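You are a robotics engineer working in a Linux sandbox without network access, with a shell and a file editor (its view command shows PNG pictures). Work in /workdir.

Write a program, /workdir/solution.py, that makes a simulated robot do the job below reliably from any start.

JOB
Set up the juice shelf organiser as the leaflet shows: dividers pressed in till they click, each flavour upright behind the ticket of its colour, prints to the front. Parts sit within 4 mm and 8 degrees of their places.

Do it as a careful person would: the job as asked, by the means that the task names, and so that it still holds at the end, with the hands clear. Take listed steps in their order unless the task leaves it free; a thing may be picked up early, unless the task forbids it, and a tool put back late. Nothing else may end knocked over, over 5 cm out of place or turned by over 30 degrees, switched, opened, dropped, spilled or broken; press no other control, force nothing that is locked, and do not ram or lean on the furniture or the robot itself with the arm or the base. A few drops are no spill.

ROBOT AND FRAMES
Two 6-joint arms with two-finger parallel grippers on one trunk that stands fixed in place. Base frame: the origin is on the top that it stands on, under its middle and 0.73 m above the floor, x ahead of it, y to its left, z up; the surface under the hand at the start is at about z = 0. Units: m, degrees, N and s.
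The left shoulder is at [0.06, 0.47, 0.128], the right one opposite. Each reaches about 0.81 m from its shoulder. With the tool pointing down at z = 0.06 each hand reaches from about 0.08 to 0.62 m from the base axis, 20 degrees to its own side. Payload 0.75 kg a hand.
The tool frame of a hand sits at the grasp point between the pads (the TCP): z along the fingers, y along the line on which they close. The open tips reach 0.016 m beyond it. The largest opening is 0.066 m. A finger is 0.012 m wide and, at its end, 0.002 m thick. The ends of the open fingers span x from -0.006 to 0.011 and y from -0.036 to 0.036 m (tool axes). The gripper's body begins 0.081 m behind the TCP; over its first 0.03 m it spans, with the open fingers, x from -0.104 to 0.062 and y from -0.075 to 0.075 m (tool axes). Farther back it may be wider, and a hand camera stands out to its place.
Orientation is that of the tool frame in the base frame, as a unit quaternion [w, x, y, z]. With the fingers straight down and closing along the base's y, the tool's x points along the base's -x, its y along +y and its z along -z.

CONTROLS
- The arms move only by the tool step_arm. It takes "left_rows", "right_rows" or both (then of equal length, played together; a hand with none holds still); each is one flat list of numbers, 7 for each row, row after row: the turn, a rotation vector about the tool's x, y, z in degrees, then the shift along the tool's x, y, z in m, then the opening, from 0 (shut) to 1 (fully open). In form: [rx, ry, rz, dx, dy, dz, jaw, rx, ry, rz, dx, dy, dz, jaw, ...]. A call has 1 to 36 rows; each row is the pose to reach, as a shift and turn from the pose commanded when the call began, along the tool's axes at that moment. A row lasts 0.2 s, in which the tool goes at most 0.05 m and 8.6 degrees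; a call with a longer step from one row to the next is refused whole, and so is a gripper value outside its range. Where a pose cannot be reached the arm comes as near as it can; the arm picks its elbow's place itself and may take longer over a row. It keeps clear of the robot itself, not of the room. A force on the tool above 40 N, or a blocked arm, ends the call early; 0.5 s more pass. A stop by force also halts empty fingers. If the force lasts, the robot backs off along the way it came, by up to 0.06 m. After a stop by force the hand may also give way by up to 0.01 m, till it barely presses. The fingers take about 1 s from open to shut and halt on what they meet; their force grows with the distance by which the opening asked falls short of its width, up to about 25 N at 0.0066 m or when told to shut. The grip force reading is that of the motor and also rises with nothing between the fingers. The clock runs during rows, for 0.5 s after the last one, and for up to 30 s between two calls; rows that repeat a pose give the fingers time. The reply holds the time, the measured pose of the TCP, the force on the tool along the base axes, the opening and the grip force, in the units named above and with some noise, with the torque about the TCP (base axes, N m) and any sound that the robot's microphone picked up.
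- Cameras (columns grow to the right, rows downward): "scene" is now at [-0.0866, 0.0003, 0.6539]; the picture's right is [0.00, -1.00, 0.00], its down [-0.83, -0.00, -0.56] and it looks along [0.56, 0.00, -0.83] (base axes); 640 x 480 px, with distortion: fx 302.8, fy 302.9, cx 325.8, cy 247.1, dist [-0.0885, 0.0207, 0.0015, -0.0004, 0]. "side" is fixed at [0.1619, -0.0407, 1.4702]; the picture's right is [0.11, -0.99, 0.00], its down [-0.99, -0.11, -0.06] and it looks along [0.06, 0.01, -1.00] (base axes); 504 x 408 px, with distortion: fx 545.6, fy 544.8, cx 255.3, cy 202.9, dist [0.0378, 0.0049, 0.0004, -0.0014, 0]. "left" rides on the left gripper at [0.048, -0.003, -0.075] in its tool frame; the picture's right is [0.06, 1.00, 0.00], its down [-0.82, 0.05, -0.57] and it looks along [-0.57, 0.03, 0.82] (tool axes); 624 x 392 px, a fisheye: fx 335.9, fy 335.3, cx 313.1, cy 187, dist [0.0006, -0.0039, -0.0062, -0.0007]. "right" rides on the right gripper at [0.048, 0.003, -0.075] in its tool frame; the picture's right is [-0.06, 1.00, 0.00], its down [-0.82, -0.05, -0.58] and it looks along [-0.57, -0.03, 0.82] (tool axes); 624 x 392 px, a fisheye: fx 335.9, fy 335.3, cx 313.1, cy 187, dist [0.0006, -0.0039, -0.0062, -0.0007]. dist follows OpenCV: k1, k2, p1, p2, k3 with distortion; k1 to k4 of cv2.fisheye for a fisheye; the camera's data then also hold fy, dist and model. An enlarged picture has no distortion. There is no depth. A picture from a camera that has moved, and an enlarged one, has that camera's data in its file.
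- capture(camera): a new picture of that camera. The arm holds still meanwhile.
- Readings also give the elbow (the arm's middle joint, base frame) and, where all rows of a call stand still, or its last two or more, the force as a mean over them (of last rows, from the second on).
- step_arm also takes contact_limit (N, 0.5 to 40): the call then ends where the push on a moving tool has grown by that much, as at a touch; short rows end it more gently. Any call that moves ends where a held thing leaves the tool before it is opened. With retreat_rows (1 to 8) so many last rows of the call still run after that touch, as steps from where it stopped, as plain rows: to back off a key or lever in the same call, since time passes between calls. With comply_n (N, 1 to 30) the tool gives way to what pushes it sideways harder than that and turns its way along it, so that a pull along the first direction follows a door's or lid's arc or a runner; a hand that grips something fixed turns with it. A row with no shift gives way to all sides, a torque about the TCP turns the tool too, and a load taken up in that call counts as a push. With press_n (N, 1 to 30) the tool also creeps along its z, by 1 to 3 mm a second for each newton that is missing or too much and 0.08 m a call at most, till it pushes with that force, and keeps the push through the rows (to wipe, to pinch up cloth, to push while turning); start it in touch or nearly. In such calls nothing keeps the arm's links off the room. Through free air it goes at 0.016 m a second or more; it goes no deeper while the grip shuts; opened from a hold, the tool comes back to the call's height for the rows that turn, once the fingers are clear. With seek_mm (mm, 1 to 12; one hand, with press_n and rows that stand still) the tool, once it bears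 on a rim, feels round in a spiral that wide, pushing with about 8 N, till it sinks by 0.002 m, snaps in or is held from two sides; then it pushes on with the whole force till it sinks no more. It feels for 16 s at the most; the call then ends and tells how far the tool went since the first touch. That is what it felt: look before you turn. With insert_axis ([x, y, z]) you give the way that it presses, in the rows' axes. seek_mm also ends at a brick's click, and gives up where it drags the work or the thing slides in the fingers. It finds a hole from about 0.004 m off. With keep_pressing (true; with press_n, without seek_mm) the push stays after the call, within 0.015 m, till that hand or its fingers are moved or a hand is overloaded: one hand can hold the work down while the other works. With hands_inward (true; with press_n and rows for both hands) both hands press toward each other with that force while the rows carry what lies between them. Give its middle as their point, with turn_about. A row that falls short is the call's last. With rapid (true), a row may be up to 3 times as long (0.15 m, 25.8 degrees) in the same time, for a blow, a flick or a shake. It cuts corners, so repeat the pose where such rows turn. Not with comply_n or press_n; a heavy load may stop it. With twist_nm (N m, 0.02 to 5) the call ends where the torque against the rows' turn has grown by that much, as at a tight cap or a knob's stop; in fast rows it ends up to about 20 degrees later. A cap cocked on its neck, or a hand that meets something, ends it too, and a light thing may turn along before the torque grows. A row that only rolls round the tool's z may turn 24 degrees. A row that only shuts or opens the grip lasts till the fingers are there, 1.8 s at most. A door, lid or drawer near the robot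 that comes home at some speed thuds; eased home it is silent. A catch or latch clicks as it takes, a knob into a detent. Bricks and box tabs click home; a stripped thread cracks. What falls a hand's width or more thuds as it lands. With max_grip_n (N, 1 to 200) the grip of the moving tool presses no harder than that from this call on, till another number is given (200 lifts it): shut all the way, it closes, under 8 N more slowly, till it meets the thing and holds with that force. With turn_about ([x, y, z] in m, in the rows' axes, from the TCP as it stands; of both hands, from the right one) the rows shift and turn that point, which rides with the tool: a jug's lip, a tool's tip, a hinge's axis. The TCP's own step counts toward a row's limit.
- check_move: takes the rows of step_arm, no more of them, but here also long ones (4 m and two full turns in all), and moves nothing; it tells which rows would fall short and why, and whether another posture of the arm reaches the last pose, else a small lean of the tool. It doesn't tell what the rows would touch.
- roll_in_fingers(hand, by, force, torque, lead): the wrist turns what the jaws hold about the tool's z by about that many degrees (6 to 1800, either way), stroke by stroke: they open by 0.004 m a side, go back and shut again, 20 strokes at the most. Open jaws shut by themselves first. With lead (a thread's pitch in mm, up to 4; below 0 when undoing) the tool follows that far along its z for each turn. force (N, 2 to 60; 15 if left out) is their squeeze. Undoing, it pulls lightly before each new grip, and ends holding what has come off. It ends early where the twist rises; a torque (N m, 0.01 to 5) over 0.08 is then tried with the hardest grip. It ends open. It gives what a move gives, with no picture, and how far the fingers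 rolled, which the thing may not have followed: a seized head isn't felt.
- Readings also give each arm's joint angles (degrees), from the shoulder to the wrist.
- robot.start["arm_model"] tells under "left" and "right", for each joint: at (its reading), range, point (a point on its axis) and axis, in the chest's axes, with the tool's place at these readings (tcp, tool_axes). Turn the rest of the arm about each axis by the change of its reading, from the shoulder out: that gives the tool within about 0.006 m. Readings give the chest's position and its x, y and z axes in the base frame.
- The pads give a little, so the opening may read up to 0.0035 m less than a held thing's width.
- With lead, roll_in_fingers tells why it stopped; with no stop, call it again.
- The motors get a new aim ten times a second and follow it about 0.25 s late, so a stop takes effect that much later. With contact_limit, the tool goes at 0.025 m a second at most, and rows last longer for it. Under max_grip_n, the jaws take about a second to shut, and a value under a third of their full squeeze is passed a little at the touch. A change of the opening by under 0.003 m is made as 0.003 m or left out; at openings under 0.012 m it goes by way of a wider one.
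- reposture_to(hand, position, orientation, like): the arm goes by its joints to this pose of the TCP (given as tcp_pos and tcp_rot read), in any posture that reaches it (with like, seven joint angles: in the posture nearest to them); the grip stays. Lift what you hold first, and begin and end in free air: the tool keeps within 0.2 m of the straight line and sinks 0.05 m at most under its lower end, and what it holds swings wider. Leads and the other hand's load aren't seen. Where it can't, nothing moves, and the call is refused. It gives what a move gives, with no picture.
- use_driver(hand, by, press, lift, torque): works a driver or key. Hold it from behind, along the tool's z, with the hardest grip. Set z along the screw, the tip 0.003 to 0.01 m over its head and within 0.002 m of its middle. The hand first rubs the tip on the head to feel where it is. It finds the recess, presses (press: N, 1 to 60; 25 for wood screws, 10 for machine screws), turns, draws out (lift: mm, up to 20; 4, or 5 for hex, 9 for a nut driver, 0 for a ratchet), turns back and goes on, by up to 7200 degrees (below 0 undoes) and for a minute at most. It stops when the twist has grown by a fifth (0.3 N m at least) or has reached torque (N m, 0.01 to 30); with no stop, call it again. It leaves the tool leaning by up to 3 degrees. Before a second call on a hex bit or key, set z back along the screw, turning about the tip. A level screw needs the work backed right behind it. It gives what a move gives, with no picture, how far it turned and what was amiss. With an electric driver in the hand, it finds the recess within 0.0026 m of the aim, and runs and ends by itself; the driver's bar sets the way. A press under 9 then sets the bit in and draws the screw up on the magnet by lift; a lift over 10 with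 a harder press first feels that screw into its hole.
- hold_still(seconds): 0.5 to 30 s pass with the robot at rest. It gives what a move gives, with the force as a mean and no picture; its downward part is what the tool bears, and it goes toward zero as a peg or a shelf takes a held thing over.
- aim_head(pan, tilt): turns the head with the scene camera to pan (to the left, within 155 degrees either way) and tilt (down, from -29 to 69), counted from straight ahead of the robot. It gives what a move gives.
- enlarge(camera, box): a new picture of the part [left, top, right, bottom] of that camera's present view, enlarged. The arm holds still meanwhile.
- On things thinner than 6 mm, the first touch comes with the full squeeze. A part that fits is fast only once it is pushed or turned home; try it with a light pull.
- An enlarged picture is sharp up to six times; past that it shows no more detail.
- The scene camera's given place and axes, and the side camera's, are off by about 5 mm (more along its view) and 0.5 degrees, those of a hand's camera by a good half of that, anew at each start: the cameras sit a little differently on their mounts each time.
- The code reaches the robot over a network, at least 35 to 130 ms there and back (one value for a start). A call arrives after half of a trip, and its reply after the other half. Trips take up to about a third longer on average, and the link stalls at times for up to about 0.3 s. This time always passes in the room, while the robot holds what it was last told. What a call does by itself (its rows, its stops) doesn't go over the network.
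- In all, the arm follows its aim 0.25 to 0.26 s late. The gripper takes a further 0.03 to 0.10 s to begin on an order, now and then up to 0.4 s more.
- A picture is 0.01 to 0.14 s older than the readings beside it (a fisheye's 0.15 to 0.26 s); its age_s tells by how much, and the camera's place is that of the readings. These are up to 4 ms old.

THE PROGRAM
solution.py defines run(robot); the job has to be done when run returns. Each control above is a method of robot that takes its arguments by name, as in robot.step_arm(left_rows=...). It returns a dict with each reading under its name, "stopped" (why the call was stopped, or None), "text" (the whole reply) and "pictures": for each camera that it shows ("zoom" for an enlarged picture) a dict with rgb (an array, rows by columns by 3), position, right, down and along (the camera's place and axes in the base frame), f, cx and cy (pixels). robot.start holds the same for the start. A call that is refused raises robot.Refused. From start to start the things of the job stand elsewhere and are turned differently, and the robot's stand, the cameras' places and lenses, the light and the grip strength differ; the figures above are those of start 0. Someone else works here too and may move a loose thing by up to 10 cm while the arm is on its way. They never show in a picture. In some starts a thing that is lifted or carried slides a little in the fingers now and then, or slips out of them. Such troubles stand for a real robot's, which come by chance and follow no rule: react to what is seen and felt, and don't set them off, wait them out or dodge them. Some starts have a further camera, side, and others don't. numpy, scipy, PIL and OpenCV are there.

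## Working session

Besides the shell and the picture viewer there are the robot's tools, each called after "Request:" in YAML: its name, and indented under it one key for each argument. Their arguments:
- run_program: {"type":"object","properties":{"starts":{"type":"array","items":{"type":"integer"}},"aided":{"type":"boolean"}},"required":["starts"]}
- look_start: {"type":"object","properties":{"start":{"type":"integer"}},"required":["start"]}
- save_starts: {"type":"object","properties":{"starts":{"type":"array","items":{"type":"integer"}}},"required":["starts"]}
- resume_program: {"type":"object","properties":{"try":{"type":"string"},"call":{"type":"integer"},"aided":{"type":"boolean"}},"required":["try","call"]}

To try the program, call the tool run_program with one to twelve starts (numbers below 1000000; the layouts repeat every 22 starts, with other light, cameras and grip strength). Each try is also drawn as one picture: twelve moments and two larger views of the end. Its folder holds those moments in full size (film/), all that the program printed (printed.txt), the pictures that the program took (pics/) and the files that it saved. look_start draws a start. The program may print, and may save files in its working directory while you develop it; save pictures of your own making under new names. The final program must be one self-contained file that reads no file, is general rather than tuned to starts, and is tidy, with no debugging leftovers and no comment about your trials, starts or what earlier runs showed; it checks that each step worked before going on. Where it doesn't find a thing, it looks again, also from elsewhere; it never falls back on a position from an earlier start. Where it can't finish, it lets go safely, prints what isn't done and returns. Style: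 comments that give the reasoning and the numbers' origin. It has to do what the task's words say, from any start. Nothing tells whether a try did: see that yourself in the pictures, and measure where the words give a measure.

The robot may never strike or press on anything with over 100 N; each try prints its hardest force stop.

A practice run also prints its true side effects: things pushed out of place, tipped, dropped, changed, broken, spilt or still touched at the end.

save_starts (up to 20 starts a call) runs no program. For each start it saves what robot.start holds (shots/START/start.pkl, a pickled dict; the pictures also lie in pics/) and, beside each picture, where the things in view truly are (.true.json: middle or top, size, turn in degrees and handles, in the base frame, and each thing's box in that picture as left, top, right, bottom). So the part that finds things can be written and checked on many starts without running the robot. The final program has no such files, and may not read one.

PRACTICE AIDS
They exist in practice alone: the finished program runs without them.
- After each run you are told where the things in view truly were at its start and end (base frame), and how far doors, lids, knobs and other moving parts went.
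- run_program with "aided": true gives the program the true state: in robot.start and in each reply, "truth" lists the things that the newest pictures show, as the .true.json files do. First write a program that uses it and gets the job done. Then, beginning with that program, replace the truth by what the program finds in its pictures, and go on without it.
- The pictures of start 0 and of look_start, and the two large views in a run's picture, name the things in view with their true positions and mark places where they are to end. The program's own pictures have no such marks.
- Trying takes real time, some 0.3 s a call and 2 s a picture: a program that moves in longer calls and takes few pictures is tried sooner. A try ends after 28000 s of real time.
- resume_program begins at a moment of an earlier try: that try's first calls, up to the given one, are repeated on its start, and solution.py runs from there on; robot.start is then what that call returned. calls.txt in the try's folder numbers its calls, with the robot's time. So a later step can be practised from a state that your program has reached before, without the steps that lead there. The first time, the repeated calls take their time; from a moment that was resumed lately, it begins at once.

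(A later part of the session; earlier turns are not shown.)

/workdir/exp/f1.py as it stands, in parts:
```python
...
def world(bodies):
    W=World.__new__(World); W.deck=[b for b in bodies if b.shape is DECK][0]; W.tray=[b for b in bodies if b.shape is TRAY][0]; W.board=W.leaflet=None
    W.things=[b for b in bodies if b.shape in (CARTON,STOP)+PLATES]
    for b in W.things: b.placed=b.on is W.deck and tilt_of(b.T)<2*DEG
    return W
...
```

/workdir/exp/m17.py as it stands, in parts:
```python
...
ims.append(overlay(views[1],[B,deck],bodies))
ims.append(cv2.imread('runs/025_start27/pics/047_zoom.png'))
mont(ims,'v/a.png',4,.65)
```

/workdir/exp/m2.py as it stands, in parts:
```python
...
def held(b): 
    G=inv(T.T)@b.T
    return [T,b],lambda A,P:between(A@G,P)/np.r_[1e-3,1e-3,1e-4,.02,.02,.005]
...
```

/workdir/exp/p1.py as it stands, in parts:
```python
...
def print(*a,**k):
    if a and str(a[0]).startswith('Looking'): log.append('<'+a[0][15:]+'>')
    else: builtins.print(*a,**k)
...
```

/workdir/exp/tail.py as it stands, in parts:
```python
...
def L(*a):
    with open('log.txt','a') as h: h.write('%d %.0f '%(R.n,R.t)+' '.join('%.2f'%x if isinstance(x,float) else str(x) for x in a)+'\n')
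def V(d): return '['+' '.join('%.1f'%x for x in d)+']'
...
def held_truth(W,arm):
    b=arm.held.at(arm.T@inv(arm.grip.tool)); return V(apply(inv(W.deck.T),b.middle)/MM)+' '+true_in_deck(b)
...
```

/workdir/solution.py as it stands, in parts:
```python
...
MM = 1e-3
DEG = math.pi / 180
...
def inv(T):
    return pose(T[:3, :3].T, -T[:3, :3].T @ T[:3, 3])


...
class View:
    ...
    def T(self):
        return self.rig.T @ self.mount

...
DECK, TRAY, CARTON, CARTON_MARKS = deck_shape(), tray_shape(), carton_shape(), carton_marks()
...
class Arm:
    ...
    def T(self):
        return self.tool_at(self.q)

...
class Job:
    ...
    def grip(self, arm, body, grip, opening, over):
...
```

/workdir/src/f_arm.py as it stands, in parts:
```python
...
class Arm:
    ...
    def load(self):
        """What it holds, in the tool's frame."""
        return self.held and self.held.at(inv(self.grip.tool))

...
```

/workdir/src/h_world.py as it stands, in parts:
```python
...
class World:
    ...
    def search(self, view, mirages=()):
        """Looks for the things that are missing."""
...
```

View /workdir/v/ends.jpg

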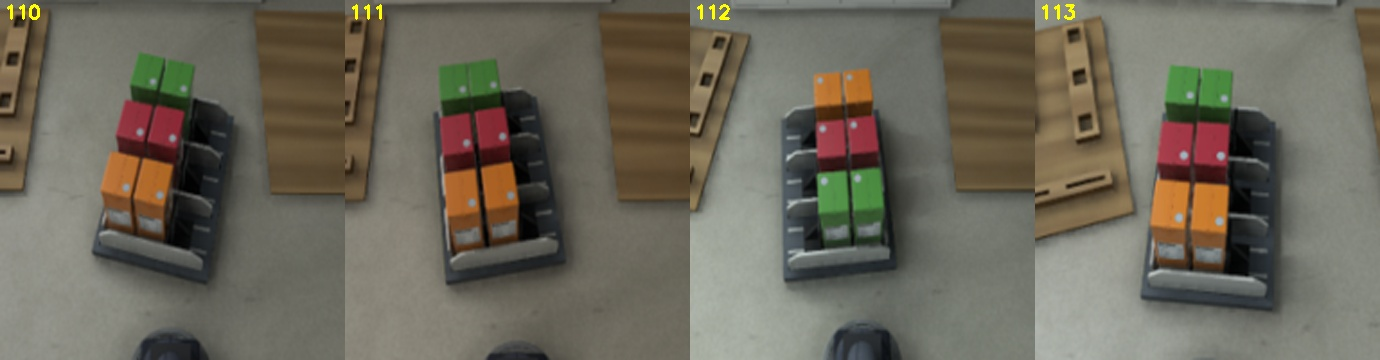

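Request:
run_program:
  starts: [114,115,116,117]

```text
start 114: the program ran to its end; ended at 1445 s after 678 calls; force stops 0; side effects: none; picture: runs/043_start114/film.png
truly, at the start (base frame, m): lane deck middle [0.27, 0.01, 0.008], turned -38.0 degrees; back stop middle [0.489, 0.314, 0.036], turned -90.0 degrees; back stop middle [0.271, 0.429, 0.044], turned 145.0 degrees; back stop middle [0.368, 0.125, 0.014], turned 3.0 degrees; guava shelf ticket middle [0.215, 0.23, 0.031], turned -90.0 degrees; litchi shelf ticket middle [0.215, 0.38, 0.031], turned -90.0 degrees; orange shelf ticket middle [0.215, 0.305, 0.031], turned -90.0 degrees; guava drink carton middle [0.065, -0.197, 0.06], turned 112.0 degrees; litchi drink carton middle [0.095, -0.268, 0.019], turned 68.0 degrees; orange drink carton middle [0.253, -0.392, 0.068], turned 177.0 degrees; guava drink carton middle [0.296, -0.237, 0.068], turned -60.0 degrees; litchi drink carton middle [0.417, -0.308, 0.068], turned -35.0 degrees; orange drink carton middle [0.46, -0.114, 0.024], turned -102.0 degrees; lane divider middle [0.385, 0.41, 0.034], turned -90.0 degrees; lane divider middle [0.385, 0.374, 0.034], turned -90.0 degrees; lane divider middle [0.385, 0.338, 0.034], turned -90.0 degrees
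truly, at the end (base frame, m): lane deck middle [0.223, -0.014, 0.008], turned -172.0 degrees; back stop middle [0.293, -0.04, 0.042], turned -172.0 degrees; back stop middle [0.228, -0.049, 0.042], turned -172.0 degrees; back stop middle [0.162, -0.059, 0.042], turned -171.0 degrees; guava shelf ticket middle [0.279, 0.06, 0.027], turned -172.0 degrees; litchi shelf ticket middle [0.213, 0.051, 0.027], turned -172.0 degrees; orange shelf ticket middle [0.148, 0.041, 0.027], turned -172.0 degrees; guava drink carton middle [0.289, -0.005, 0.076], turned -171.0 degrees; litchi drink carton middle [0.216, 0.027, 0.076], turned -173.0 degrees; orange drink carton middle [0.157, -0.023, 0.076], turned -172.0 degrees; guava drink carton middle [0.284, 0.036, 0.076], turned -173.0 degrees; litchi drink carton middle [0.222, -0.014, 0.076], turned -172.0 degrees; orange drink carton middle [0.152, 0.018, 0.076], turned -171.0 degrees; lane divider middle [0.125, -0.029, 0.03], turned -172.0 degrees; lane divider middle [0.19, -0.019, 0.03], turned -172.0 degrees; lane divider middle [0.255, -0.01, 0.03], turned -172.0 degrees
The organiser is set up.

start 115: the program ran to its end; ended at 1645 s after 751 calls; force stops 0; side effects: none; picture: runs/043_start115/film.png
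truly, at the start (base frame, m): lane deck middle [0.403, -0.099, 0.008], turned -101.0 degrees; back stop middle [0.323, 0.264, 0.044], turned 165.0 degrees; back stop middle [0.383, 0.108, 0.036], turned -166.0 degrees; back stop middle [0.504, 0.22, 0.045], turned 26.0 degrees; guava shelf ticket middle [0.261, 0.201, 0.031], turned -91.0 degrees; litchi shelf ticket middle [0.265, 0.351, 0.031], turned -91.0 degrees; orange shelf ticket middle [0.263, 0.276, 0.031], turned -91.0 degrees; guava drink carton middle [0.4, -0.397, 0.032], turned 113.0 degrees; litchi drink carton middle [0.075, -0.275, 0.06], turned 23.0 degrees; orange drink carton middle [0.265, -0.286, 0.068], turned 51.0 degrees; guava drink carton middle [0.442, -0.303, 0.068], turned -59.0 degrees; litchi drink carton middle [0.411, -0.548, 0.024], turned 46.0 degrees; orange drink carton middle [0.355, -0.367, 0.068], turned 175.0 degrees; lane divider middle [0.435, 0.376, 0.034], turned -91.0 degrees; lane divider middle [0.434, 0.34, 0.034], turned -91.0 degrees; lane divider middle [0.434, 0.304, 0.034], turned -91.0 degrees
truly, at the end (base frame, m): lane deck middle [0.231, -0.008, 0.008], turned -174.0 degrees; back stop middle [0.235, -0.043, 0.042], turned -174.0 degrees; back stop middle [0.301, -0.037, 0.042], turned -174.0 degrees; back stop middle [0.169, -0.05, 0.042], turned -174.0 degrees; guava shelf ticket middle [0.291, 0.064, 0.027], turned -174.0 degrees; litchi shelf ticket middle [0.225, 0.057, 0.027], turned -174.0 degrees; orange shelf ticket middle [0.159, 0.052, 0.027], turned -174.0 degrees; guava drink carton middle [0.294, 0.039, 0.076], turned -175.0 degrees; litchi drink carton middle [0.23, -0.008, 0.076], turned -174.0 degrees; orange drink carton middle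 [0.162, 0.025, 0.076], turned -174.0 degrees; guava drink carton middle [0.298, -0.002, 0.076], turned -174.0 degrees; litchi drink carton middle [0.228, 0.032, 0.076], turned -174.0 degrees; orange drink carton middle [0.164, -0.015, 0.076], turned -174.0 degrees; lane divider middle [0.133, -0.018, 0.03], turned -174.0 degrees; lane divider middle [0.199, -0.012, 0.03], turned -174.0 degrees; lane divider middle [0.264, -0.005, 0.03], turned 6.0 degrees
The organiser is set up.

start 116: the program ran to its end; ended at 1290 s after 593 calls; force stops 0; side effects: none; picture: runs/043_start116/film.png
truly, at the start (base frame, m): lane deck middle [0.303, 0.094, 0.008], turned 13.0 degrees; back stop middle [0.441, 0.35, 0.045], turned -35.0 degrees; back stop middle [0.359, 0.214, 0.022], turned 16.0 degrees; back stop middle [0.45, 0.21, 0.014], turned -37.0 degrees; guava shelf ticket middle [0.256, 0.284, 0.031], turned -79.0 degrees; litchi shelf ticket middle [0.227, 0.432, 0.031], turned -79.0 degrees; orange shelf ticket middle [0.241, 0.358, 0.031], turned -79.0 degrees; guava drink carton middle [0.106, -0.159, 0.06], turned 100.0 degrees; litchi drink carton middle [0.178, -0.15, 0.06], turned -27.0 degrees; orange drink carton middle [0.27, -0.394, 0.068], turned -169.0 degrees; guava drink carton middle [0.464, -0.064, 0.019], turned -28.0 degrees; litchi drink carton middle [0.371, -0.493, 0.027], turned 91.0 degrees; orange drink carton middle [0.493, -0.323, 0.068], turned 55.0 degrees; lane divider middle [0.388, 0.493, 0.034], turned -79.0 degrees; lane divider middle [0.395, 0.458, 0.034], turned -79.0 degrees; lane divider middle [0.402, 0.423, 0.034], turned -79.0 degrees
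truly, at the end (base frame, m): lane deck middle [0.213, 0.027, 0.008], turned 2.0 degrees; back stop middle [0.146, 0.06, 0.042], turned 2.0 degrees; back stop middle [0.212, 0.062, 0.042], turned 2.0 degrees; back stop middle [0.278, 0.064, 0.042], turned 2.0 degrees; guava shelf ticket middle [0.15, -0.042, 0.027], turned 2.0 degrees; litchi shelf ticket middle [0.216, -0.039, 0.027], turned 2.0 degrees; orange shelf ticket middle [0.282, -0.035, 0.027], turned 2.0 degrees; guava drink carton middle [0.149, 0.025, 0.076], turned 2.0 degrees; litchi drink carton middle [0.213, 0.026, 0.076], turned 2.0 degrees; orange drink carton middle [0.279, 0.03, 0.076], turned 2.0 degrees; guava drink carton middle [0.15, -0.016, 0.076], turned 2.0 degrees; litchi drink carton middle [0.215, -0.018, 0.076], turned 2.0 degrees; orange drink carton middle [0.283, -0.012, 0.076], turned 1.0 degrees; lane divider middle [0.312, 0.031, 0.03], turned 3.0 degrees; lane divider middle [0.246, 0.028, 0.03], turned -178.0 degrees; lane divider middle [0.18, 0.026, 0.03], turned -178.0 degrees
The organiser is set up.

start 117: the program ran to its end; ended at 1450 s after 701 calls; force stops 0; side effects: none; picture: runs/043_start117/film.png
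truly, at the start (base frame, m): lane deck middle [0.383, 0.0, 0.008], turned 172.0 degrees; back stop middle [0.459, 0.55, 0.014], turned 174.0 degrees; back stop middle [0.505, 0.215, 0.036], turned 82.0 degrees; back stop middle [0.539, 0.5, 0.036], turned -88.0 degrees; guava shelf ticket middle [0.265, 0.28, 0.031], turned -90.0 degrees; litchi shelf ticket middle [0.265, 0.43, 0.031], turned -90.0 degrees; orange shelf ticket middle [0.265, 0.355, 0.031], turned -90.0 degrees; guava drink carton middle [0.134, -0.296, 0.06], turned 65.0 degrees; litchi drink carton middle [0.162, -0.178, 0.06], turned -9.0 degrees; orange drink carton middle [0.256, -0.171, 0.068], turned 99.0 degrees; guava drink carton middle [0.55, -0.481, 0.021], turned -142.0 degrees; litchi drink carton middle [0.39, -0.069, 0.035], turned 10.0 degrees; orange drink carton middle [0.37, -0.325, 0.068], turned -15.0 degrees; lane divider middle [0.435, 0.46, 0.034], turned -90.0 degrees; lane divider middle [0.435, 0.424, 0.034], turned -90.0 degrees; lane divider middle [0.435, 0.388, 0.034], turned -90.0 degrees
truly, at the end (base frame, m): lane deck middle [0.233, -0.007, 0.008], turned 175.0 degrees; back stop middle [0.164, -0.036, 0.042], turned 175.0 degrees; back stop middle [0.296, -0.047, 0.042], turned 175.0 degrees; back stop middle [0.23, -0.047, 0.044], turned 175.0 degrees; guava shelf ticket middle [0.304, 0.053, 0.027], turned 175.0 degrees; litchi shelf ticket middle [0.239, 0.061, 0.027], turned 175.0 degrees; orange shelf ticket middle [0.173, 0.063, 0.027], turned 175.0 degrees; guava drink carton middle [0.3, -0.01, 0.076], turned 175.0 degrees; litchi drink carton middle [0.235, 0.026, 0.1], turned 175.0 degrees; orange drink carton middle [0.169, 0.0, 0.076],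 turned 175.0 degrees; guava drink carton middle [0.303, 0.028, 0.076], turned 175.0 degrees; litchi drink carton middle [0.231, -0.019, 0.078], turned 175.0 degrees; orange drink carton middle [0.37, -0.325, 0.068], turned -15.0 degrees; lane divider middle [0.135, 0.002, 0.03], turned 175.0 degrees; lane divider middle [0.2, -0.004, 0.03], turned 175.0 degrees; lane divider middle [0.266, -0.009, 0.03], turned 175.0 degrees
Looking again: the front litchi carton didn't stay
Looking again: no way to take the front litchi carton
Looking again: no way to take the front litchi carton
Looking again: no way to take the front litchi carton
Looking again: no way to take the front litchi carton
Looking again: no way to take the front litchi carton
Looking again: no way to take the front litchi carton
Looking again: no way to take the front litchi carton
Looking again: no way to take the front litchi carton
Not done: front litchi carton, front orange carton
```

```bash
cd /workdir && ./ck <<'E'
114 223 -14 -172 289 -5 -171 216 27 -173 157 -23 -172 284 36 -173 222 -14 -172 152 18 -171
115 231 -8 -174 294 39 -175 230 -8 -174 162 25 -174 298 -2 -174 228 32 -174 164 -15 -174
116 213 27 2 149 25 2 213 26 2 279 30 2 150 -16 2 215 -18 2 283 -12 1
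E
awk '$1+0>=560 && $1+0<=660 {printf "%s:%s:%s ", $1,int($2),substr($4,1,3)}' runs/043_start117/calls.txt; echo; ls runs/043_start117/pics | grep png | tail -130 | tr '\n' ' ' | sed 's/_zoom.png//g'
```

```text
114 -66/-1:1.4mm,1d 0/-41:1.4mm,1d 66/-1:0.9mm,0d -66/-41:1.4mm,1d 0/-1:1.3mm,0d 66/-41:0.6mm,1d
115 -66/-41:1.8mm,1d 0/-1:1.3mm,0d 66/-41:1.3mm,0d -66/-1:2.4mm,0d 0/-41:1.5mm,0d 66/-1:1.7mm,0d
116 -66/-1:2.3mm,0d 0/-1:0.0mm,0d 66/-1:1.7mm,0d -66/-41:1.6mm,0d 0/-41:4.1mm,0d 66/-41:2.6mm,1d
560:1244:ste 561:1246:ste 562:1249:ste 563:1251:ste 564:1253:ste 565:1255:ste 566:1257:ste 567:1260:ste 568:1262:ste 569:1262:enl 570:1263:enl 571:1265:ste 572:1267:ste 573:1267:enl 574:1268:enl 575:1276:ste 576:1282:ste 577:1282:enl 578:1283:enl 579:1290:ste 580:1290:enl 581:1291:enl 582:1291:enl 583:1291:enl 584:1291:enl 585:1291:enl 586:1291:enl 587:1291:enl 588:1291:enl 589:1291:enl 590:1292:enl 591:1292:enl 592:1307:ste 593:1307:enl 594:1315:ste 595:1315:enl 596:1321:ste 597:1324:ste 598:1324:enl 599:1330:ste 600:1331:enl 601:1331:enl 602:1331:enl 603:1331:enl 604:1331:enl 605:1331:enl 606:1331:enl 607:1331:enl 608:1331:enl 609:1331:enl 610:1332:enl 611:1332:enl 612:1348:ste 613:1350:ste 614:1350:enl 615:1360:ste 616:1361:ste 617:1364:ste 618:1365:enl 619:1371:ste 620:1371:enl 621:1371:enl 622:1372:enl 623:1372:enl 624:1372:enl 625:1372:enl 626:1372:enl 627:1372:enl 628:1372:enl 629:1372:enl 630:1372:enl 631:1372:enl 632:1386:ste 633:1386:enl 634:1395:ste 635:1396:enl 636:1396:enl 637:1396:enl 638:1396:enl 639:1396:enl 640:1396:enl 641:1396:enl 642:1396:enl 643:1396:enl 644:1397:enl 645:1397:enl 646:1397:enl 647:1407:enl 648:1407:enl 649:1407:enl 650:1407:enl 651:1408:enl 652:1408:enl 653:1408:enl 654:1408:enl 655:1408:enl 656:1408:enl 657:1408:enl 658:1408:enl 659:1413:enl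 660:1413:enl 
523 524 527 528 532 533 536 546 558 561 571 572 585 592 595 596 598 609 610 625 626 629 630 633 634 636 637 638 639 640 641 642 643 644 645 646 647 650 652 655 657 658 659 660 661 662 663 664 665 666 667 668 671 675 677 678 679 680 681 682 683 684 685 686 687 688 691 693 694 695 696 697 698 699 700 701 702 703 704 705 706 707 708 709 710 711 712 713 714 715 716 717 718 719 720 721 722 723 724 725 726 727 728 730 732 734 736 737 738 739 740 741 742 743 744 745 746 747 748 749 750 751 752 753 754 755 756 757 758 759 
```

```bash
cd /workdir && ./py - <<'E'
import cv2,glob,json,numpy as np
ims=[]
for n in (595,596,598,609,610,625,626,629,630,633,634,636):
    f='runs/043_start117/pics/%03d_zoom.png'%n; j=json.load(open(f[:-3]+'json'))
    im=cv2.resize(cv2.imread(f),(340,340),interpolation=cv2.INTER_AREA); cv2.putText(im,str(n),(4,18),0,.6,(0,255,255),2); ims.append(im)
cv2.imwrite('v/a.jpg',np.vstack([np.hstack(ims[i:i+4]) for i in range(0,12,4)]))
print(j.keys())
E
awk '$1+0>=528 && $1+0<=572 {printf "%s:%s:%s ", $1,$2,substr($4,1,3)}' runs/043_start117/calls.txt
```

```text
dict_keys(['position', 'right', 'down', 'along', 'f', 'cx', 'cy', 'age_s'])
528:1180.8:ste 529:1182.8:ste 530:1182.9:enl 531:1185.0:ste 532:1187.0:ste 533:1189.0:ste 534:1191.0:ste 535:1193.5:ste 536:1195.6:ste 537:1195.6:enl 538:1197.1:ste 539:1199.7:ste 540:1199.8:enl 541:1200.0:enl 542:1205.4:ste 543:1205.5:enl 544:1205.8:che 545:1207.9:ste 546:1210.1:ste 547:1212.3:ste 548:1214.5:ste 549:1216.7:ste 550:1218.7:ste 551:1221.1:ste 552:1229.2:ste 553:1231.7:ste 554:1231.8:enl 555:1232.4:enl 556:1236.3:ste 557:1238.3:ste 558:1240.3:ste 559:1242.5:ste 560:1244.7:ste 561:1246.9:ste 562:1249.1:ste 563:1251.7:ste 564:1253.7:ste 565:1255.7:ste 566:1257.7:ste 567:1260.3:ste 568:1262.4:ste 569:1262.5:enl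 570:1263.1:enl 571:1265.1:ste 572:1267.7:ste 
```

View /workdir/v/a.jpg

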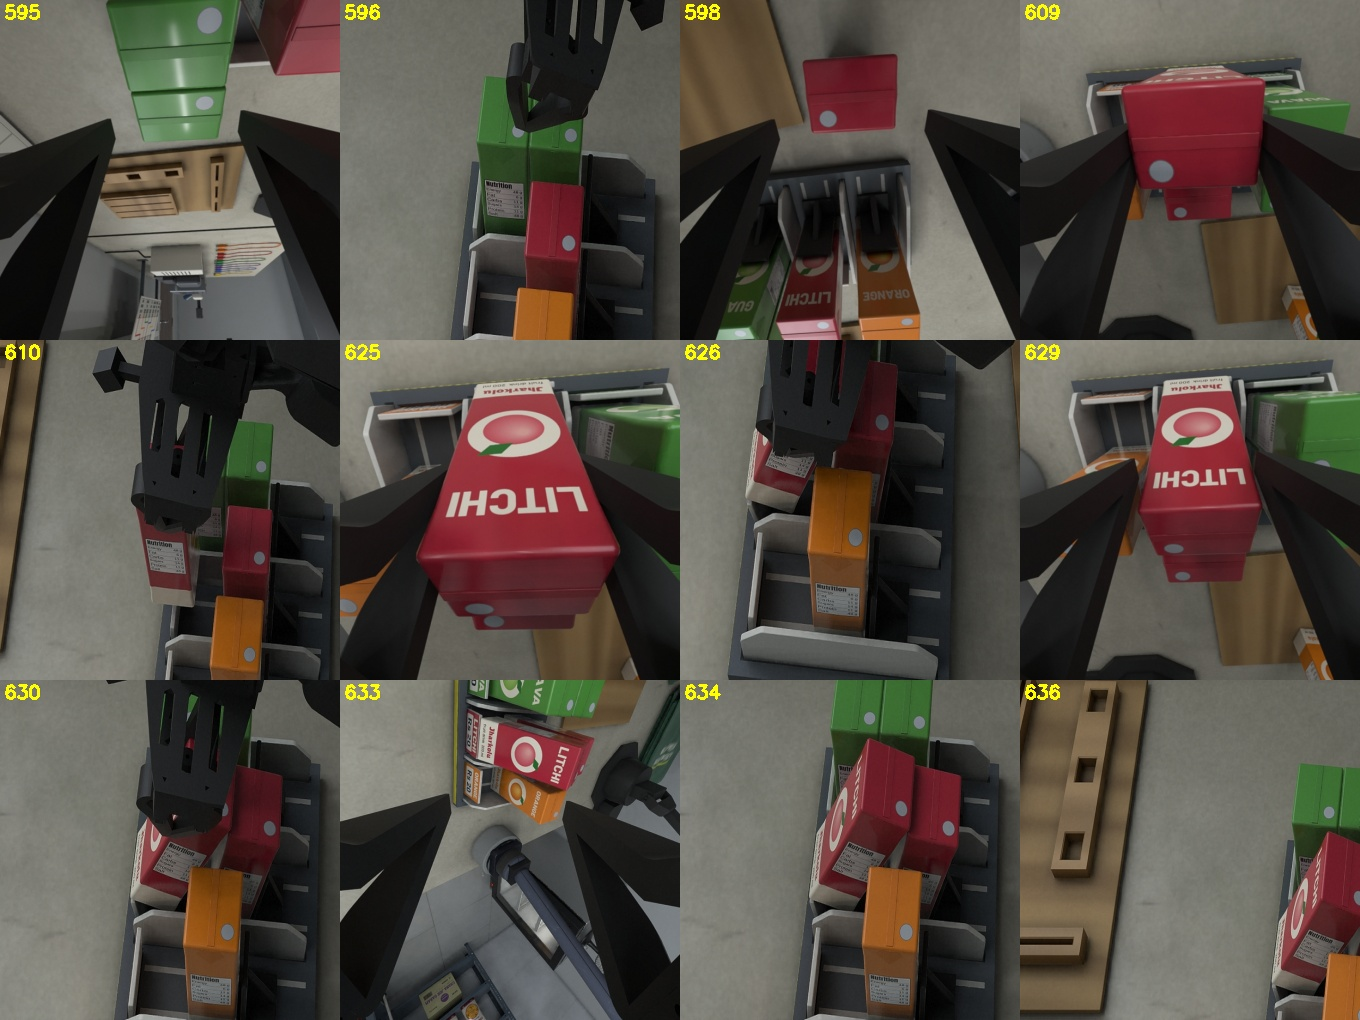

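```bash
cd /workdir && ls runs/041_start99/snap | tr '\n' ' '; grep "^527 " runs/041_start99/log.txt; sed -n '/^GOAL/,$p' exp/tail.py | cut -c1-330; grep -n "def look_in_hand" -A32 src/h_world.py
```

```text
116.pkl 139.pkl 165.pkl 189.pkl 212.pkl 240.pkl 263.pkl 288.pkl 310.pkl 333.pkl 356.pkl 406.pkl 441.pkl 45.pkl 477.pkl 512.pkl 550.pkl 565.pkl 595.pkl 631.pkl 670.pkl 69.pkl 710.pkl 739.pkl 527 1188  in_hand guava carton [3.1 0.5 -2.2 -0.4 -1.5 0.5] share 0.60 views 2 open 44.5 [-66.6 -63.3 132.0] TRUE [-66.0 -63.4 134.0] yaw 0 tilt 2
GOAL=[None]
@hook(Arm,'follow')
def _(f,arm,*legs,**k):
    try: return f(arm,*legs,**k)
    finally:
        G=GOAL[0]
        if G is not None and k.get('push') is not None: L('   f',k['push'],D6(G,arm.T@inv(arm.grip.tool)),V(arm.reply[arm.hand+'_force']))
def _low(f,J,arm,goal,*a):
    GOAL[0]=goal
    try: r=f(J,arm,goal,*a)
    finally: GOAL[0]=None
    L(' lower',arm.held.name,r is not None and r is not False and bool(np.any(r)),V(goal[:3,3]/MM),'lean %.0f'%(180-tilt_of(arm.T)/DEG),D6(goal,arm.T@inv(arm.grip.tool)),held_truth(J.world,arm)); return r
hook(Job,'insert')(_low); hook(Job,'set_down')(_low)
@hook(World,'search')
def _(f,W,view,*a):
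    m=list(W.missing); f(W,view,*a)
    if m and view is not W.table: shot('hunt',[view],W.things,W.bodies()); dump((view,W.bodies(),m),f'dbg/{R.n:04d}_hunt.pkl')
    if m and W.deck.on is None and len(m)<9: L(' search',[(b.name,V(b.middle/MM),'%.0f'%(tilt_of(b.T)/DEG),'%.2f'%evidence([view],b,W.bodies())[1]) for b in m if b not in W.missing],len(W.missing))
@hook(Job,'check')
def _(f,J,seat,b,arm=None):
    try: return f(J,seat,b,arm)
    finally:
        d,a=seat.error(J.world.deck,b); L(' check',seat.name,seat.part is b,'%.1f mm %.1f deg'%(d/MM,a/DEG),V(apply(inv(J.world.deck.T),b.middle)/MM),true_in_deck(b))
_bo=best_of
def best_of(views,*a,**k):
    global VIEWS; VIEWS=views; return _bo(views,*a,**k)
@hook(Job,'sight')
def _(f,J,arm,seat,b):
    s=f(J,arm,seat,b); W=J.world; L(' sight %.2f'%s,len(VIEWS)); shot('check',VIEWS,[b,W.deck],W.bodies())
    if b.shape is CARTON or s<.35: dump((VIEWS,W.bodies(),b,true_in_deck(b)),f'dbg/{R.n:04d}_check.pkl')
    return s
def held_truth(W,arm):
    b=arm.held.at(arm.T@inv(arm.grip.tool)); return V(apply(inv(W.deck.T),b.middle)/MM)+' '+true_in_deck(b)
@hook(World,'survey')
def _(f,W):
    try: return f(W)
    finally:
        L('survey missing',[b.name for b in W.missing]); shot('survey',[W.table],W.bodies(),W.bodies()); dump((W.table,W.bodies()),f'dbg/{R.n:04d}_survey.pkl')
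@hook(World,'first_survey')
def _(f,W):
    f(W); L('first deck',V(W.deck.T[:2,3]/MM),'%.0f tray'%(yaw_of(W.deck.T)/DEG),V(W.tray.T[:2,3]/MM),'missing',[b.name for b in W.missing],W.lanes,[b.tint for b in W.things if b.shape is TICKET]); shot('survey',[W.table],W.bodies(),W.bodies())
@hook(World,'calibrate')
def _(f,W,arm):
    f(W,arm); L('calibrated',arm.hand,len(arm.sightings),V(arm.errors[:6]/DEG),'cam',D6(np.eye(4),arm.camera_error))
@hook(Job,'to_do')
def _(f,J):
    if sys._getframe(2).f_code.co_name=='work' and R.n!=getattr(R,'last',-1):
        R.last=R.n
        t,J.world.table=J.world.table,None; fl,J.planner.failures=J.planner.failures,collections.Counter()
        dump(J,f'snap/{R.n}.pkl'); J.world.table=t; J.planner.failures=fl; L('-- snap')
        if time.time()-T0>LIMIT or STOP_AT and f(J)[0].name==STOP_AT: raise Limit
    return f(J)
_print=print
def print(*a):
    L('PRINT',*a); _print(*a); e=sys.exc_info()[1]
    if e and not isinstance(e,Trouble): L(traceback.format_exc()[-700:])
_run=run
def run(robot):
    global R,T0
    T0=time.time(); os.makedirs('dbg',exist_ok=True); os.makedirs('snap',exist_ok=True); R=Proxy(robot,int(os.path.basename(RESUME)[:-4]) if RESUME else 0)
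    try:
        if RESUME:
            cv2.setNumThreads(1); J=undump(RESUME,R); J.work(); print('Not done:',[s.name for s in J.to_do()])
        else: _run(R)
    except BaseException: L(traceback.format_exc()); _print(traceback.format_exc()[-500:])
    import resource; _print('calls',R.n,'robot %.0f s wall %.0f s mem %d MB'%(R.t,time.time()-T0,resource.getrusage(0).ru_maxrss/1024))
@hook(Job,'hand_over')
def _(f,J,g):
    b=g.held; r=f(J,g); t=J.world.other(g); L('handover',b.name,r,t.held and (V(apply(t.grip.tool,PADS)/MM),t.grip.final,'%.1f'%(t.opening/MM))); return r
@hook(Job,'show')
def _(f,J,arm):
    g=arm.grip; f(J,arm); L('show',arm.held.name,'unread',arm.held.unread,D6(g.tool,arm.grip.tool),arm.grip.final); shot('show',VIEWS,[arm.held.at(arm.T@arm.load.T)],[])
@hook(Arm,'is_barred')
def _(f,arm,T):
    r=f(arm,T)
    if r: L('BARRED',arm.hand,V(T[:3,3]/MM),arm.guard.margin/MM)
    return r
@hook(Job,'pull_out')
def _(f,J,body):
    r=f(J,body); L('PULL',body.name,r); return r
368:    def look_in_hand(self, arm, views):
369-        """Finds how the held thing sits in the fingers.  It may have swung about the pads or slid down."""
370-        T, body, soft = arm.T, arm.held, arm.held.shape is CARTON
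371-        pads, was = T @ shift(*PADS), T @ inv(arm.grip.tool)
372-        squeeze = 1 - np.abs(arm.grip.tool[:3, 1]) * (1 - arm.opening / (arm.grip.width + 0.5 * MM))
373-        seen = Body(carton_shape(squeeze) if soft else body.shape, was)
374-
375-        def beliefs(slack):
376-            # The pads hold a plate square to them; a carton gives, and a back stop may be caught by its rib.
377-            cocked = 1.0 if soft else 0.3 if body.shape in PLATES else min(2, 0.4 * slack)
378-            spread = np.array([slack * MM, 0.5 * MM, slack * MM, cocked * DEG, slack * DEG, max(0.5, cocked) * DEG])
379-            return lambda trial: [([trial], lambda P: between(np.eye(4), inv(pads) @ P @ inv(was) @ pads) / spread)]
380-
381-        def slid(angles, drops):
382-            return [shift(z=-drop * MM) @ pads @ turn(EY, a * DEG) @ inv(pads) @ was for a in angles for drop in drops]
383-
384-        share = best_of(views, seen, [was], self.bodies(), beliefs(1.0))
385-        for slack, enough, starts in ((5, 0.55, slid((0, -3, 3), (-2, 1, 5))),
386-                                      (5, 0.3, slid((0, -6, 6, -11, 11, -17, 17, -24, 24), (0, 5, 10, 16))),
387-                                      (20, 0, slid(range(-70, 71, 7), (0, 6)))):
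388-            trial = seen.at(was)
389-            better = best_of(views, trial, starts, self.bodies(), beliefs(slack))
390-            if better > (share + 0.05 if slack < 20 else 0.4):
391-                share, seen = better, trial
392-            if share > enough:
393-                break
394-        if share > 0.2:
395-            arm.grip = arm.grip._replace(tool=inv(seen.T) @ T)
396-        return share
397-
398-    # -- learning the arms
399-
400-    def viewpoints(self, arm, target, count, slope=-0.42):
```

```bash
cd /workdir && sed -n 150,250p src/f_arm.py; grep -n "    def look(" -A34 src/h_world.py
```

```text
        self.errors = least_squares(misfit, self.errors / self.SPREAD, loss="soft_l1", f_scale=2, max_nfev=12).x * self.SPREAD
        self.local = np.eye(4)

    def arm_bodies(self, q):
        base, zeros, _, _ = self.parts()
        return [Body(shape, base @ T, margin=8 * MM) for shape, T in zip((UPPER_ARM, FOREARM, WRIST), links(q + zeros))]

    def bodies(self):
        """All of the arm as it is now, with its pedestal and what it holds."""
        pedestal = Body(PEDESTAL, shift(*self.parts()[0][:2, 3]), margin=3 * MM)
        load = [self.load.at(self.T @ self.load.T)] if self.held else []
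        return [pedestal] + self.arm_bodies(self.q) + hand_bodies(self.T, self.opening) + load

    @property
    def load(self):
        """What it holds, in the tool's frame."""
        return self.held and self.held.at(inv(self.grip.tool))

    # -- moving

    def aim_for(self, q, way, push=0.0):
        """The pose to command so that the joints come to rest at q, having moved the given way (-1 to 1).
        A push (N) counts as a load that pulls up.  Merely aiming lower would shove outward with half of it."""
        payload = (0.2 if self.held and self.held.shape is CARTON else 0.0) - push / 9.81
        return self.shoulder @ links(q - self.SAG * loads(q, payload) + self.lead[:, 0] + self.lead[:, 1] * way)[3]

    def rows(self, aims):
        moves = [inv(self.aim) @ T for T in aims]
        return {self.hand + "_rows": [float(x) for D in moves for x in (*rotvec(D) / DEG, *D[:3, 3], self.jaw)]}

    def is_barred(self, T):
        """Asks whether the robot's guard keeps the tool from T, in which case that is taken to be wider."""
        answer = self.robot.check_move(**self.rows([self.aim_for(self.joints(T), 0)]))["text"]
        barred = any(float(short) > 2 * MM for short in re.findall(r"robot's body; short by ([0-9.]+) m", answer))
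        self.guard.margin += 5 * MM * barred
        return barred

    def play(self, aims, **options):
        """Commands the poses, one to a row, and returns why it was stopped, if it was."""
        steps = [self.aim]
        for T in aims:
            d = between(steps[-1], T)
            count = math.ceil(max(np.linalg.norm(d[:3]) / 0.048, np.linalg.norm(d[3:]) / (8.3 * DEG), 1))
            steps += [nudge(T, d * (k + 1 - count) / count) for k in range(count)]
        for first in range(1, len(steps), 36):
            self.take(self.robot.step_arm(**self.rows(steps[first:first + 36]), **options))
            self.aim = steps[first:first + 36][-1]
            if self.reply["stopped"]:
                # The robot has changed its commanded pose by an unknown amount; the readings are the best guess.
                self.way = np.zeros(6)
                self.aim, self.in_step = self.aim_for(self.q, self.way), False
                self.doubt[:, 0, 0] += self.BAND ** 2
                return self.reply["stopped"]
        return None

    def reposture(self, q):
        """Goes by the joints, which also makes the robot's commanded pose known again."""
        self.lead[:, 0], self.way = 0, np.zeros(6)
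        T = self.aim_for(q, self.way)
        like = np.insert(np.degrees(q) * [-self.side, 1, 1, -self.side, 1, -self.side], 2, 0)
        self.take(self.robot.reposture_to(hand=self.hand, position=T[:3, 3].tolist(), like=like.tolist(),
                                          orientation=np.roll(Rotation.from_matrix(T[:3, :3]).as_quat(), 1).tolist()))
        self.aim, self.in_step = T, not self.reply["stopped"]

    def follow(self, *legs, speed=0.18, free=True, push=None):
        """Moves along paths of joint angles.  Each joint is led by its dead band while it moves, and let go to the
        band's middle at the end, or it would creep on.  In free air the lead is learned from where it ends.
        With a push (N) the tool isn't let go, but ends bearing straight down that hard."""
        start, aims, last = self.q, [], self.q
        for q in [q for leg, first in zip(legs, [start] + [leg[-1] for leg in legs]) for q in paced([first, *leg], speed)]:
            self.way, last = np.clip(self.way + (q - last) / (0.03 * DEG), -1, 1), q
            aims.append(self.aim_for(q, self.way))
        way = self.way
        if push is None:
            self.way = np.zeros(6)
            aims += aims[-1:] * 2 + [self.aim_for(last, self.way)]
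        else:
            aims += [self.aim_for(last, way, push * share) for share in (0.25, 0.5, 0.75, 1, 1)]
        stopped = self.play(aims)
        if stopped:
            raise Trouble(stopped)
        for k in np.flatnonzero(np.abs(way) > 0.99) if free else ():
            self.doubt[k, 0, 0] += (self.BAND[k] * min(0.25, 0.06 + 0.5 * np.abs(last - start).max())) ** 2
            h = np.array([1, way[k]])
            gain = self.doubt[k] @ h / (h @ self.doubt[k] @ h + (0.02 * DEG + 0.04 * self.BAND[k]) ** 2)
            self.lead[k] += gain * np.clip(last[k] - self.q[k], -self.BAND[k], self.BAND[k])
            self.lead[k, 1] = np.clip(self.lead[k, 1], 0.3 * self.BAND[k], 1.8 * self.BAND[k])
            self.doubt[k] -= np.outer(gain, h @ self.doubt[k])

    def line(self, T, start=None):
        """The joint path of a straight move to T, or None if some of it is out of reach."""
        start = self.T if start is None else start
        d = between(start, T)
        count = 1 + int(max(np.linalg.norm(d[:3]) / 0.012, np.linalg.norm(d[3:]) / (6 * DEG)))
        path = [self.joints(nudge(start, d * (k + 1) / count)) for k in range(count)]
        if any(q is None for q in path) or np.abs(np.diff(path, axis=0)).max(initial=0) > 40 * DEG:
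            return None
        return path

    def go(self, *poses, **options):
293:    def look(self, arm, flat=None, point=None):
294-        """A picture from the hand.  A flat thing in it tells the tool's height and lean, and where that thing lies.
295-        If too little of that shows, it will do that the head sees it in its place."""
296-        view = arm.picture(point, 1.0)
297-        modelled, arm.local = view.rig.T, np.eye(4)
298-        view.blockers = hand_bodies(modelled, arm.opening)[:2] + arm.bodies()[7:]
299-        # The arm's model is good to about 2 mm.
300-        if flat and self.fix_rig(view, flat, (2 * MM, (0.3 * DEG, 0.3 * DEG, 0.7 * DEG))):
301-            T = level_part(modelled @ inv(view.rig.T) @ flat.T)
302-            view.rig.T = T @ inv(flat.T) @ view.rig.T
303-            self.move_flat(flat, T)
304-            arm.local = view.rig.T @ inv(modelled)
305-        elif flat and not self.lies_still(flat):
306-            raise Trouble(f"the {flat.name} isn't where it was")
307-        view.blockers = hand_bodies(arm.T, arm.opening)[:2]
308-        return view
309-
310-    def lies_still(self, flat):
311-        return any(math.dist(apply(inv(view.rig.T), flat.middle), apply(inv(self.head.rig.T), flat.middle)) < 6 * MM
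312-                   for view in self.head_view(flat.middle, flat))
313-
314-    def head_view(self, point, flat):
315-        """The head's close view of a place by a flat thing, as a list that is empty if it can't be matched to that."""
316-        view = self.head.picture(point, 0.1).on(Rig(self.head.rig.T))
317-        view.blockers = self.robot_bodies()
318-        matched = self.fix_rig(view, flat, (3 * MM, (0.1 * DEG, 0.1 * DEG, 0.5 * DEG)))
319-        view.blockers = [body for arm in self.arms for body in arm.bodies()[:7]]
320-        return [view] if matched else []
321-
322-    def look_at(self, arm, body):
323-        """Finds a thing's pose from close by, before the hand goes for it.  Returns whether it was there."""
324-        slotted = body.on and in_slot(body)
325-        view = self.look(arm, body.on if slotted or body.on is self.deck else None, body.middle)
326-        was, others = body.T, self.bodies(body)
327-        if body.fallen:
```

```bash
cd /workdir && cp solution.py solution_042.py && python3 - <<'E'
s=open('exp/tail.py').read()
s=s.replace("""        if G is not None and k.get('push') is not None:""","""        if arm.held and arm.held.shape is CARTON and JOB[0] and np.linalg.norm(arm.T[:2,3]-JOB[0].world.deck.T[:2,3])<.12 and arm.T[2,3]<.19:
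            Dk=JOB[0].world.deck.T; P=inv(Dk)@arm.T@inv(arm.grip.tool)
            L('    step foot',V(P[:3,3]/MM),'swing %.1f'%(P[1,2]/DEG),held_truth(JOB[0].world,arm))
        if G is not None and k.get('push') is not None:""")
s=s.replace("GOAL=[None]","GOAL=[None]; JOB=[None]").replace("        R.last=R.n\n","        R.last=R.n; JOB[0]=J\n")
open('exp/tail.py','w').write(s)
E
./mk 3000 runs/041_start99/snap/512.pkl "front litchi carton"
```

```text
(no output)
```

Request:
resume_program:
  try: "041_start99"
  call: 512
  aided: true

```text
start 99: the program ran to its end; ended at 1214 s after 29 calls; force stops 0; side effects: none; picture: runs/044_start99/film.png
truly, at the start (base frame, m): lane deck middle [0.287, -0.06, 0.008], turned 84.0 degrees; back stop middle [0.372, 0.258, 0.045], turned 32.0 degrees; back stop middle [0.495, 0.201, 0.018], turned 118.0 degrees; back stop middle [0.274, 0.258, 0.045], turned -51.0 degrees; guava shelf ticket middle [0.215, 0.23, 0.031], turned -90.0 degrees; litchi shelf ticket middle [0.215, 0.38, 0.031], turned -90.0 degrees; orange shelf ticket middle [0.215, 0.305, 0.031], turned -90.0 degrees; guava drink carton middle [0.107, -0.24, 0.06], turned 10.0 degrees; litchi drink carton middle [0.209, -0.379, 0.068], turned 3.0 degrees; orange drink carton middle [0.255, -0.315, 0.068], turned 43.0 degrees; guava drink carton middle [0.297, -0.554, 0.028], turned 92.0 degrees; litchi drink carton middle [0.425, -0.233, 0.068], turned 117.0 degrees; orange drink carton middle [0.422, -0.347, 0.068], turned -151.0 degrees; lane divider middle [0.385, 0.41, 0.034], turned -90.0 degrees; lane divider middle [0.385, 0.374, 0.034], turned -90.0 degrees; lane divider middle [0.385, 0.338, 0.034], turned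 -90.0 degrees
truly, at the end (base frame, m): lane deck middle [0.226, -0.016, 0.008], turned 170.0 degrees; back stop middle [0.219, -0.051, 0.042], turned 170.0 degrees; back stop middle [0.154, -0.039, 0.042], turned 170.0 degrees; back stop middle [0.284, -0.062, 0.042], turned 170.0 degrees; guava shelf ticket middle [0.302, 0.038, 0.027], turned 170.0 degrees; litchi shelf ticket middle [0.237, 0.049, 0.027], turned 170.0 degrees; orange shelf ticket middle [0.172, 0.061, 0.027], turned 170.0 degrees; guava drink carton middle [0.288, -0.027, 0.076], turned 170.0 degrees; litchi drink carton middle [0.209, -0.379, 0.068], turned 3.0 degrees; orange drink carton middle [0.162, -0.002, 0.076], turned 170.0 degrees; guava drink carton middle [0.298, 0.014, 0.076], turned 169.0 degrees; litchi drink carton middle [0.226, -0.017, 0.076], turned 168.0 degrees; orange drink carton middle [0.422, -0.347, 0.068], turned -151.0 degrees; lane divider middle [0.128, 0.001, 0.03], turned 170.0 degrees; lane divider middle [0.193, -0.01, 0.03], turned 170.0 degrees; lane divider middle [0.258, -0.022, 0.03], turned 170.0 degrees
~~~~^^
  File "solution.py", line 3061, in work
    if len(self.to_do()) < fewest:
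           ~~~~~~~~~~^^
  File "solution.py", line 3172, in <lambda>
    f=getattr(cls,name); setattr(cls,name,lambda *a,**k:g(f,*a,**k))
                                                        ~^^^^^^^^^^
  File "solution.py", line 3259, in _
    if time.time()-T0>LIMIT or STOP_AT and f(J)[0].name==STOP_AT: raise Limit
                                                                  ^^^^^^^^^^^
<run_path>.Limit

calls 541 robot 1214 s wall 130 s mem 190 MB
```

```bash
cd /workdir && cut -c1-170 runs/044_start99/log.txt | head -50
```

```text
512 0 -- snap
514 1161  look_at guava carton [0.1 0.8 1.4 -0.1 -0.4 -179.6] share 0.73
516 1165  look_at guava carton [0.3 0.2 -2.2 -0.8 0.4 0.3] share 0.72
517 1165 grip right guava carton [309.9 -381.0 66.7] at [0.0 0.0 99.0] w 46 lean 11 open 64
523 1179  gripped 44.2 [0.2 -0.8 -0.2 -0.1 -0.1 -0.1]
525 1189     step foot [-66.2 -60.8 74.9] swing 0.1 [-66.2 -60.7 134.9] TRUE [-67.0 -63.6 137.0] yaw -1 tilt 0
526 1189  look deck [0.3 0.9 0.0 0.0 0.0 0.2] local [0.4 0.7 0.1 0.2 -0.1 0.0] sup 0.42 429
527 1189  in_hand guava carton [-0.5 0.0 0.4 -0.3 0.4 0.4] share 0.57 views 2 open 44.2 [-67.3 -63.0 135.4] TRUE [-67.0 -63.6 137.0] yaw -1 tilt 0
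528 1193     step foot [-64.6 -39.5 62.5] swing -0.7 [-64.9 -40.3 122.5] TRUE [-64.7 -41.9 124.0] yaw -1 tilt 1
529 1195     step foot [-66.4 -41.2 68.2] swing -0.4 [-66.5 -41.6 128.2] TRUE [-66.5 -43.2 130.0] yaw -1 tilt 1
530 1197     step foot [-65.6 -40.6 54.3] swing -0.5 [-65.8 -41.1 114.3] TRUE [-65.5 -43.0 116.0] yaw -1 tilt 1
531 1200     step foot [-66.4 -41.0 43.9] swing -0.2 [-66.5 -41.2 103.9] TRUE [-66.5 -43.2 106.0] yaw -1 tilt 1
532 1202     step foot [-63.8 -40.9 33.5] swing -0.2 [-64.1 -41.1 93.5] TRUE [-64.5 -42.9 95.0] yaw -1 tilt 1
533 1204     step foot [-66.1 -40.4 22.5] swing -0.1 [-66.1 -40.6 82.5] TRUE [-66.5 -43.2 85.0] yaw -1 tilt 1
534 1206     step foot [-65.8 -41.9 21.8] swing 0.2 [-65.8 -41.8 81.8] TRUE [-65.3 -44.0 84.0] yaw -1 tilt 1
535 1208     step foot [-65.7 -41.5 16.0] swing 0.0 [-65.7 -41.5 76.0] TRUE [-65.3 -44.0 78.0] yaw -1 tilt 1
535 1208    f 2 [0.3 0.2 -0.0 -0.0 -0.0 -0.2] [-3.3 -4.8 -2.8]
536 1210     step foot [-65.3 -40.5 15.8] swing -0.2 [-65.4 -40.7 75.8] TRUE [-65.5 -43.0 78.0] yaw -1 tilt 1
537 1210  look deck [0.3 0.6 0.0 0.0 0.0 0.0] local [-0.8 0.1 -0.0 0.1 0.4 0.0] sup 0.58 363
537 1210  lower guava carton True [298.6 18.6 16.0] lean 10 [0.3 -0.3 0.1 -0.1 0.2 -0.3] [-65.8 -42.6 76.1] TRUE [-65.5 -43.0 78.0] yaw -1 tilt 1
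540 1214  look deck [0.1 -0.4 0.0 0.0 0.0 0.0] local [-0.5 0.2 -0.8 0.1 0.2 0.0] sup 0.93 324
541 1214  sight 0.58 2
541 1214  check front guava carton True 1.3 mm 1.6 deg [-64.9 -41.2 75.6] TRUE [-65.7 -42.0 76.0] yaw -1 tilt 0
541 1214 -- snap
541 1214 Traceback (most recent call last):
  File "solution.py", line 3271, in run
    cv2.setNumThreads(1); J=undump(RESUME,R); J.work(); print('Not done:',[s.name for s in J.to_do()])
                                              ~~~~~~^^
  File "solution.py", line 3061, in work
    if len(self.to_do()) < fewest:
           ~~~~~~~~~~^^
  File "solution.py", line 3172, in <lambda>
    f=getattr(cls,name); setattr(cls,name,lambda *a,**k:g(f,*a,**k))
                                                        ~^^^^^^^^^^
  File "solution.py", line 3259, in _
    if time.time()-T0>LIMIT or STOP_AT and f(J)[0].name==STOP_AT: raise Limit
                                                                  ^^^^^^^^^^^
<run_path>.Limit
```

```bash
cd /workdir && cat > exp/acc2.py <<'E'
import re,glob,sys,numpy as np
v=lambda s:np.array(s.split(),float)
R={}
for run in sys.argv[1:]:
  for f in sorted(glob.glob('/workdir/runs/%s*/log.txt'%run)):
    h=lo=None
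    for l in open(f):
        m=re.search(r'in_hand \w+ carton .* views 2 open \S+ \[(.*?)\] TRUE \[(.*?)\]',l)
        if m: h=(v(m[2])-v(m[1]))[:2]
        m=re.search(r'lower \w+ carton True .* 16.0\] lean \d+ \[(.*?)\] \[(.*?)\] TRUE \[(.*?)\]',l)
        if m: lo=(v(m[2]),v(m[3]))
        m=re.search(r'check (\w+) \w+ carton (\w+) .* deg \[(.*?)\] TRUE \[(.*?)\]',l)
        if m and lo and h is not None:
            t=v(m[4])[:2]; n=np.array([round(t[0]/66)*66,-1 if t[1]>-20 else -41])
            R.setdefault(m[1],[]).append(np.r_[h,lo[1][:2]-lo[0][:2],t-lo[1][:2],t-n,t-v(m[3])[:2]]); lo=None
np.set_printoptions(precision=2,suppress=True,linewidth=150)
print('cols: hover true-est | bottom true-est | release move | final err | true-check')
for k,a in R.items():
    a=np.array(a); print(k,len(a)); print(' mean',a.mean(0)); print(' sd  ',a.std(0)); print(' worst check miss',np.sort(np.hypot(a[:,8],a[:,9]))[-5:],'final',np.sort(np.hypot(a[:,6],a[:,7]))[-6:])
E
python3 exp/acc2.py 03[4-9] 041; sed -n 140,382p src/i_plan.py | grep -n "def " 
```

```text
cols: hover true-est | bottom true-est | release move | final err | true-check
back 62
 mean [-0.02 -0.04  0.17 -0.32  0.02  0.16 -0.06  0.59 -0.11 -0.12]
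 sd   [0.6  0.85 0.62 1.   0.57 0.66 1.09 1.42 0.64 0.67]
 worst check miss [1.36 1.53 1.75 1.98 2.31] final [3.01 3.2  3.2  3.61 3.61 4.43]
front 57
 mean [-0.13 -0.28 -0.05 -0.1   0.    0.2  -0.13 -0.49 -0.36 -0.34]
 sd   [0.66 0.78 0.76 0.82 0.43 0.73 1.1  1.3  0.75 0.62]
 worst check miss [1.8  1.86 1.97 2.02 2.48] final [2.73 2.91 2.97 3.36 3.58 4.  ]
4:    def meets_cloth(self, move):
7:    def best(self, bodies, goals, final, arms=None, without=()):
38:    def free_poses(self, body, ups, kept_clear):
51:        def room(points):
71:    def raising_costs(self, body, poses):
84:    def aside(self, body, kept_clear=(), without=(), arms=None):
99:    def pull(self, body, arms=None):
119:    def in_the_air(self, arm, poses, costs):
127:    def handover(self, giver, goals):
154:    def swept(move):
162:    def burdens(self, body, loose):
169:    def ticket_reach(self, T):
178:    def is_handy(self, T):
182:    def work_places(self):
190:    def deck_way(self, loose):
215:    def deck_grip(self, poses, loose):
```

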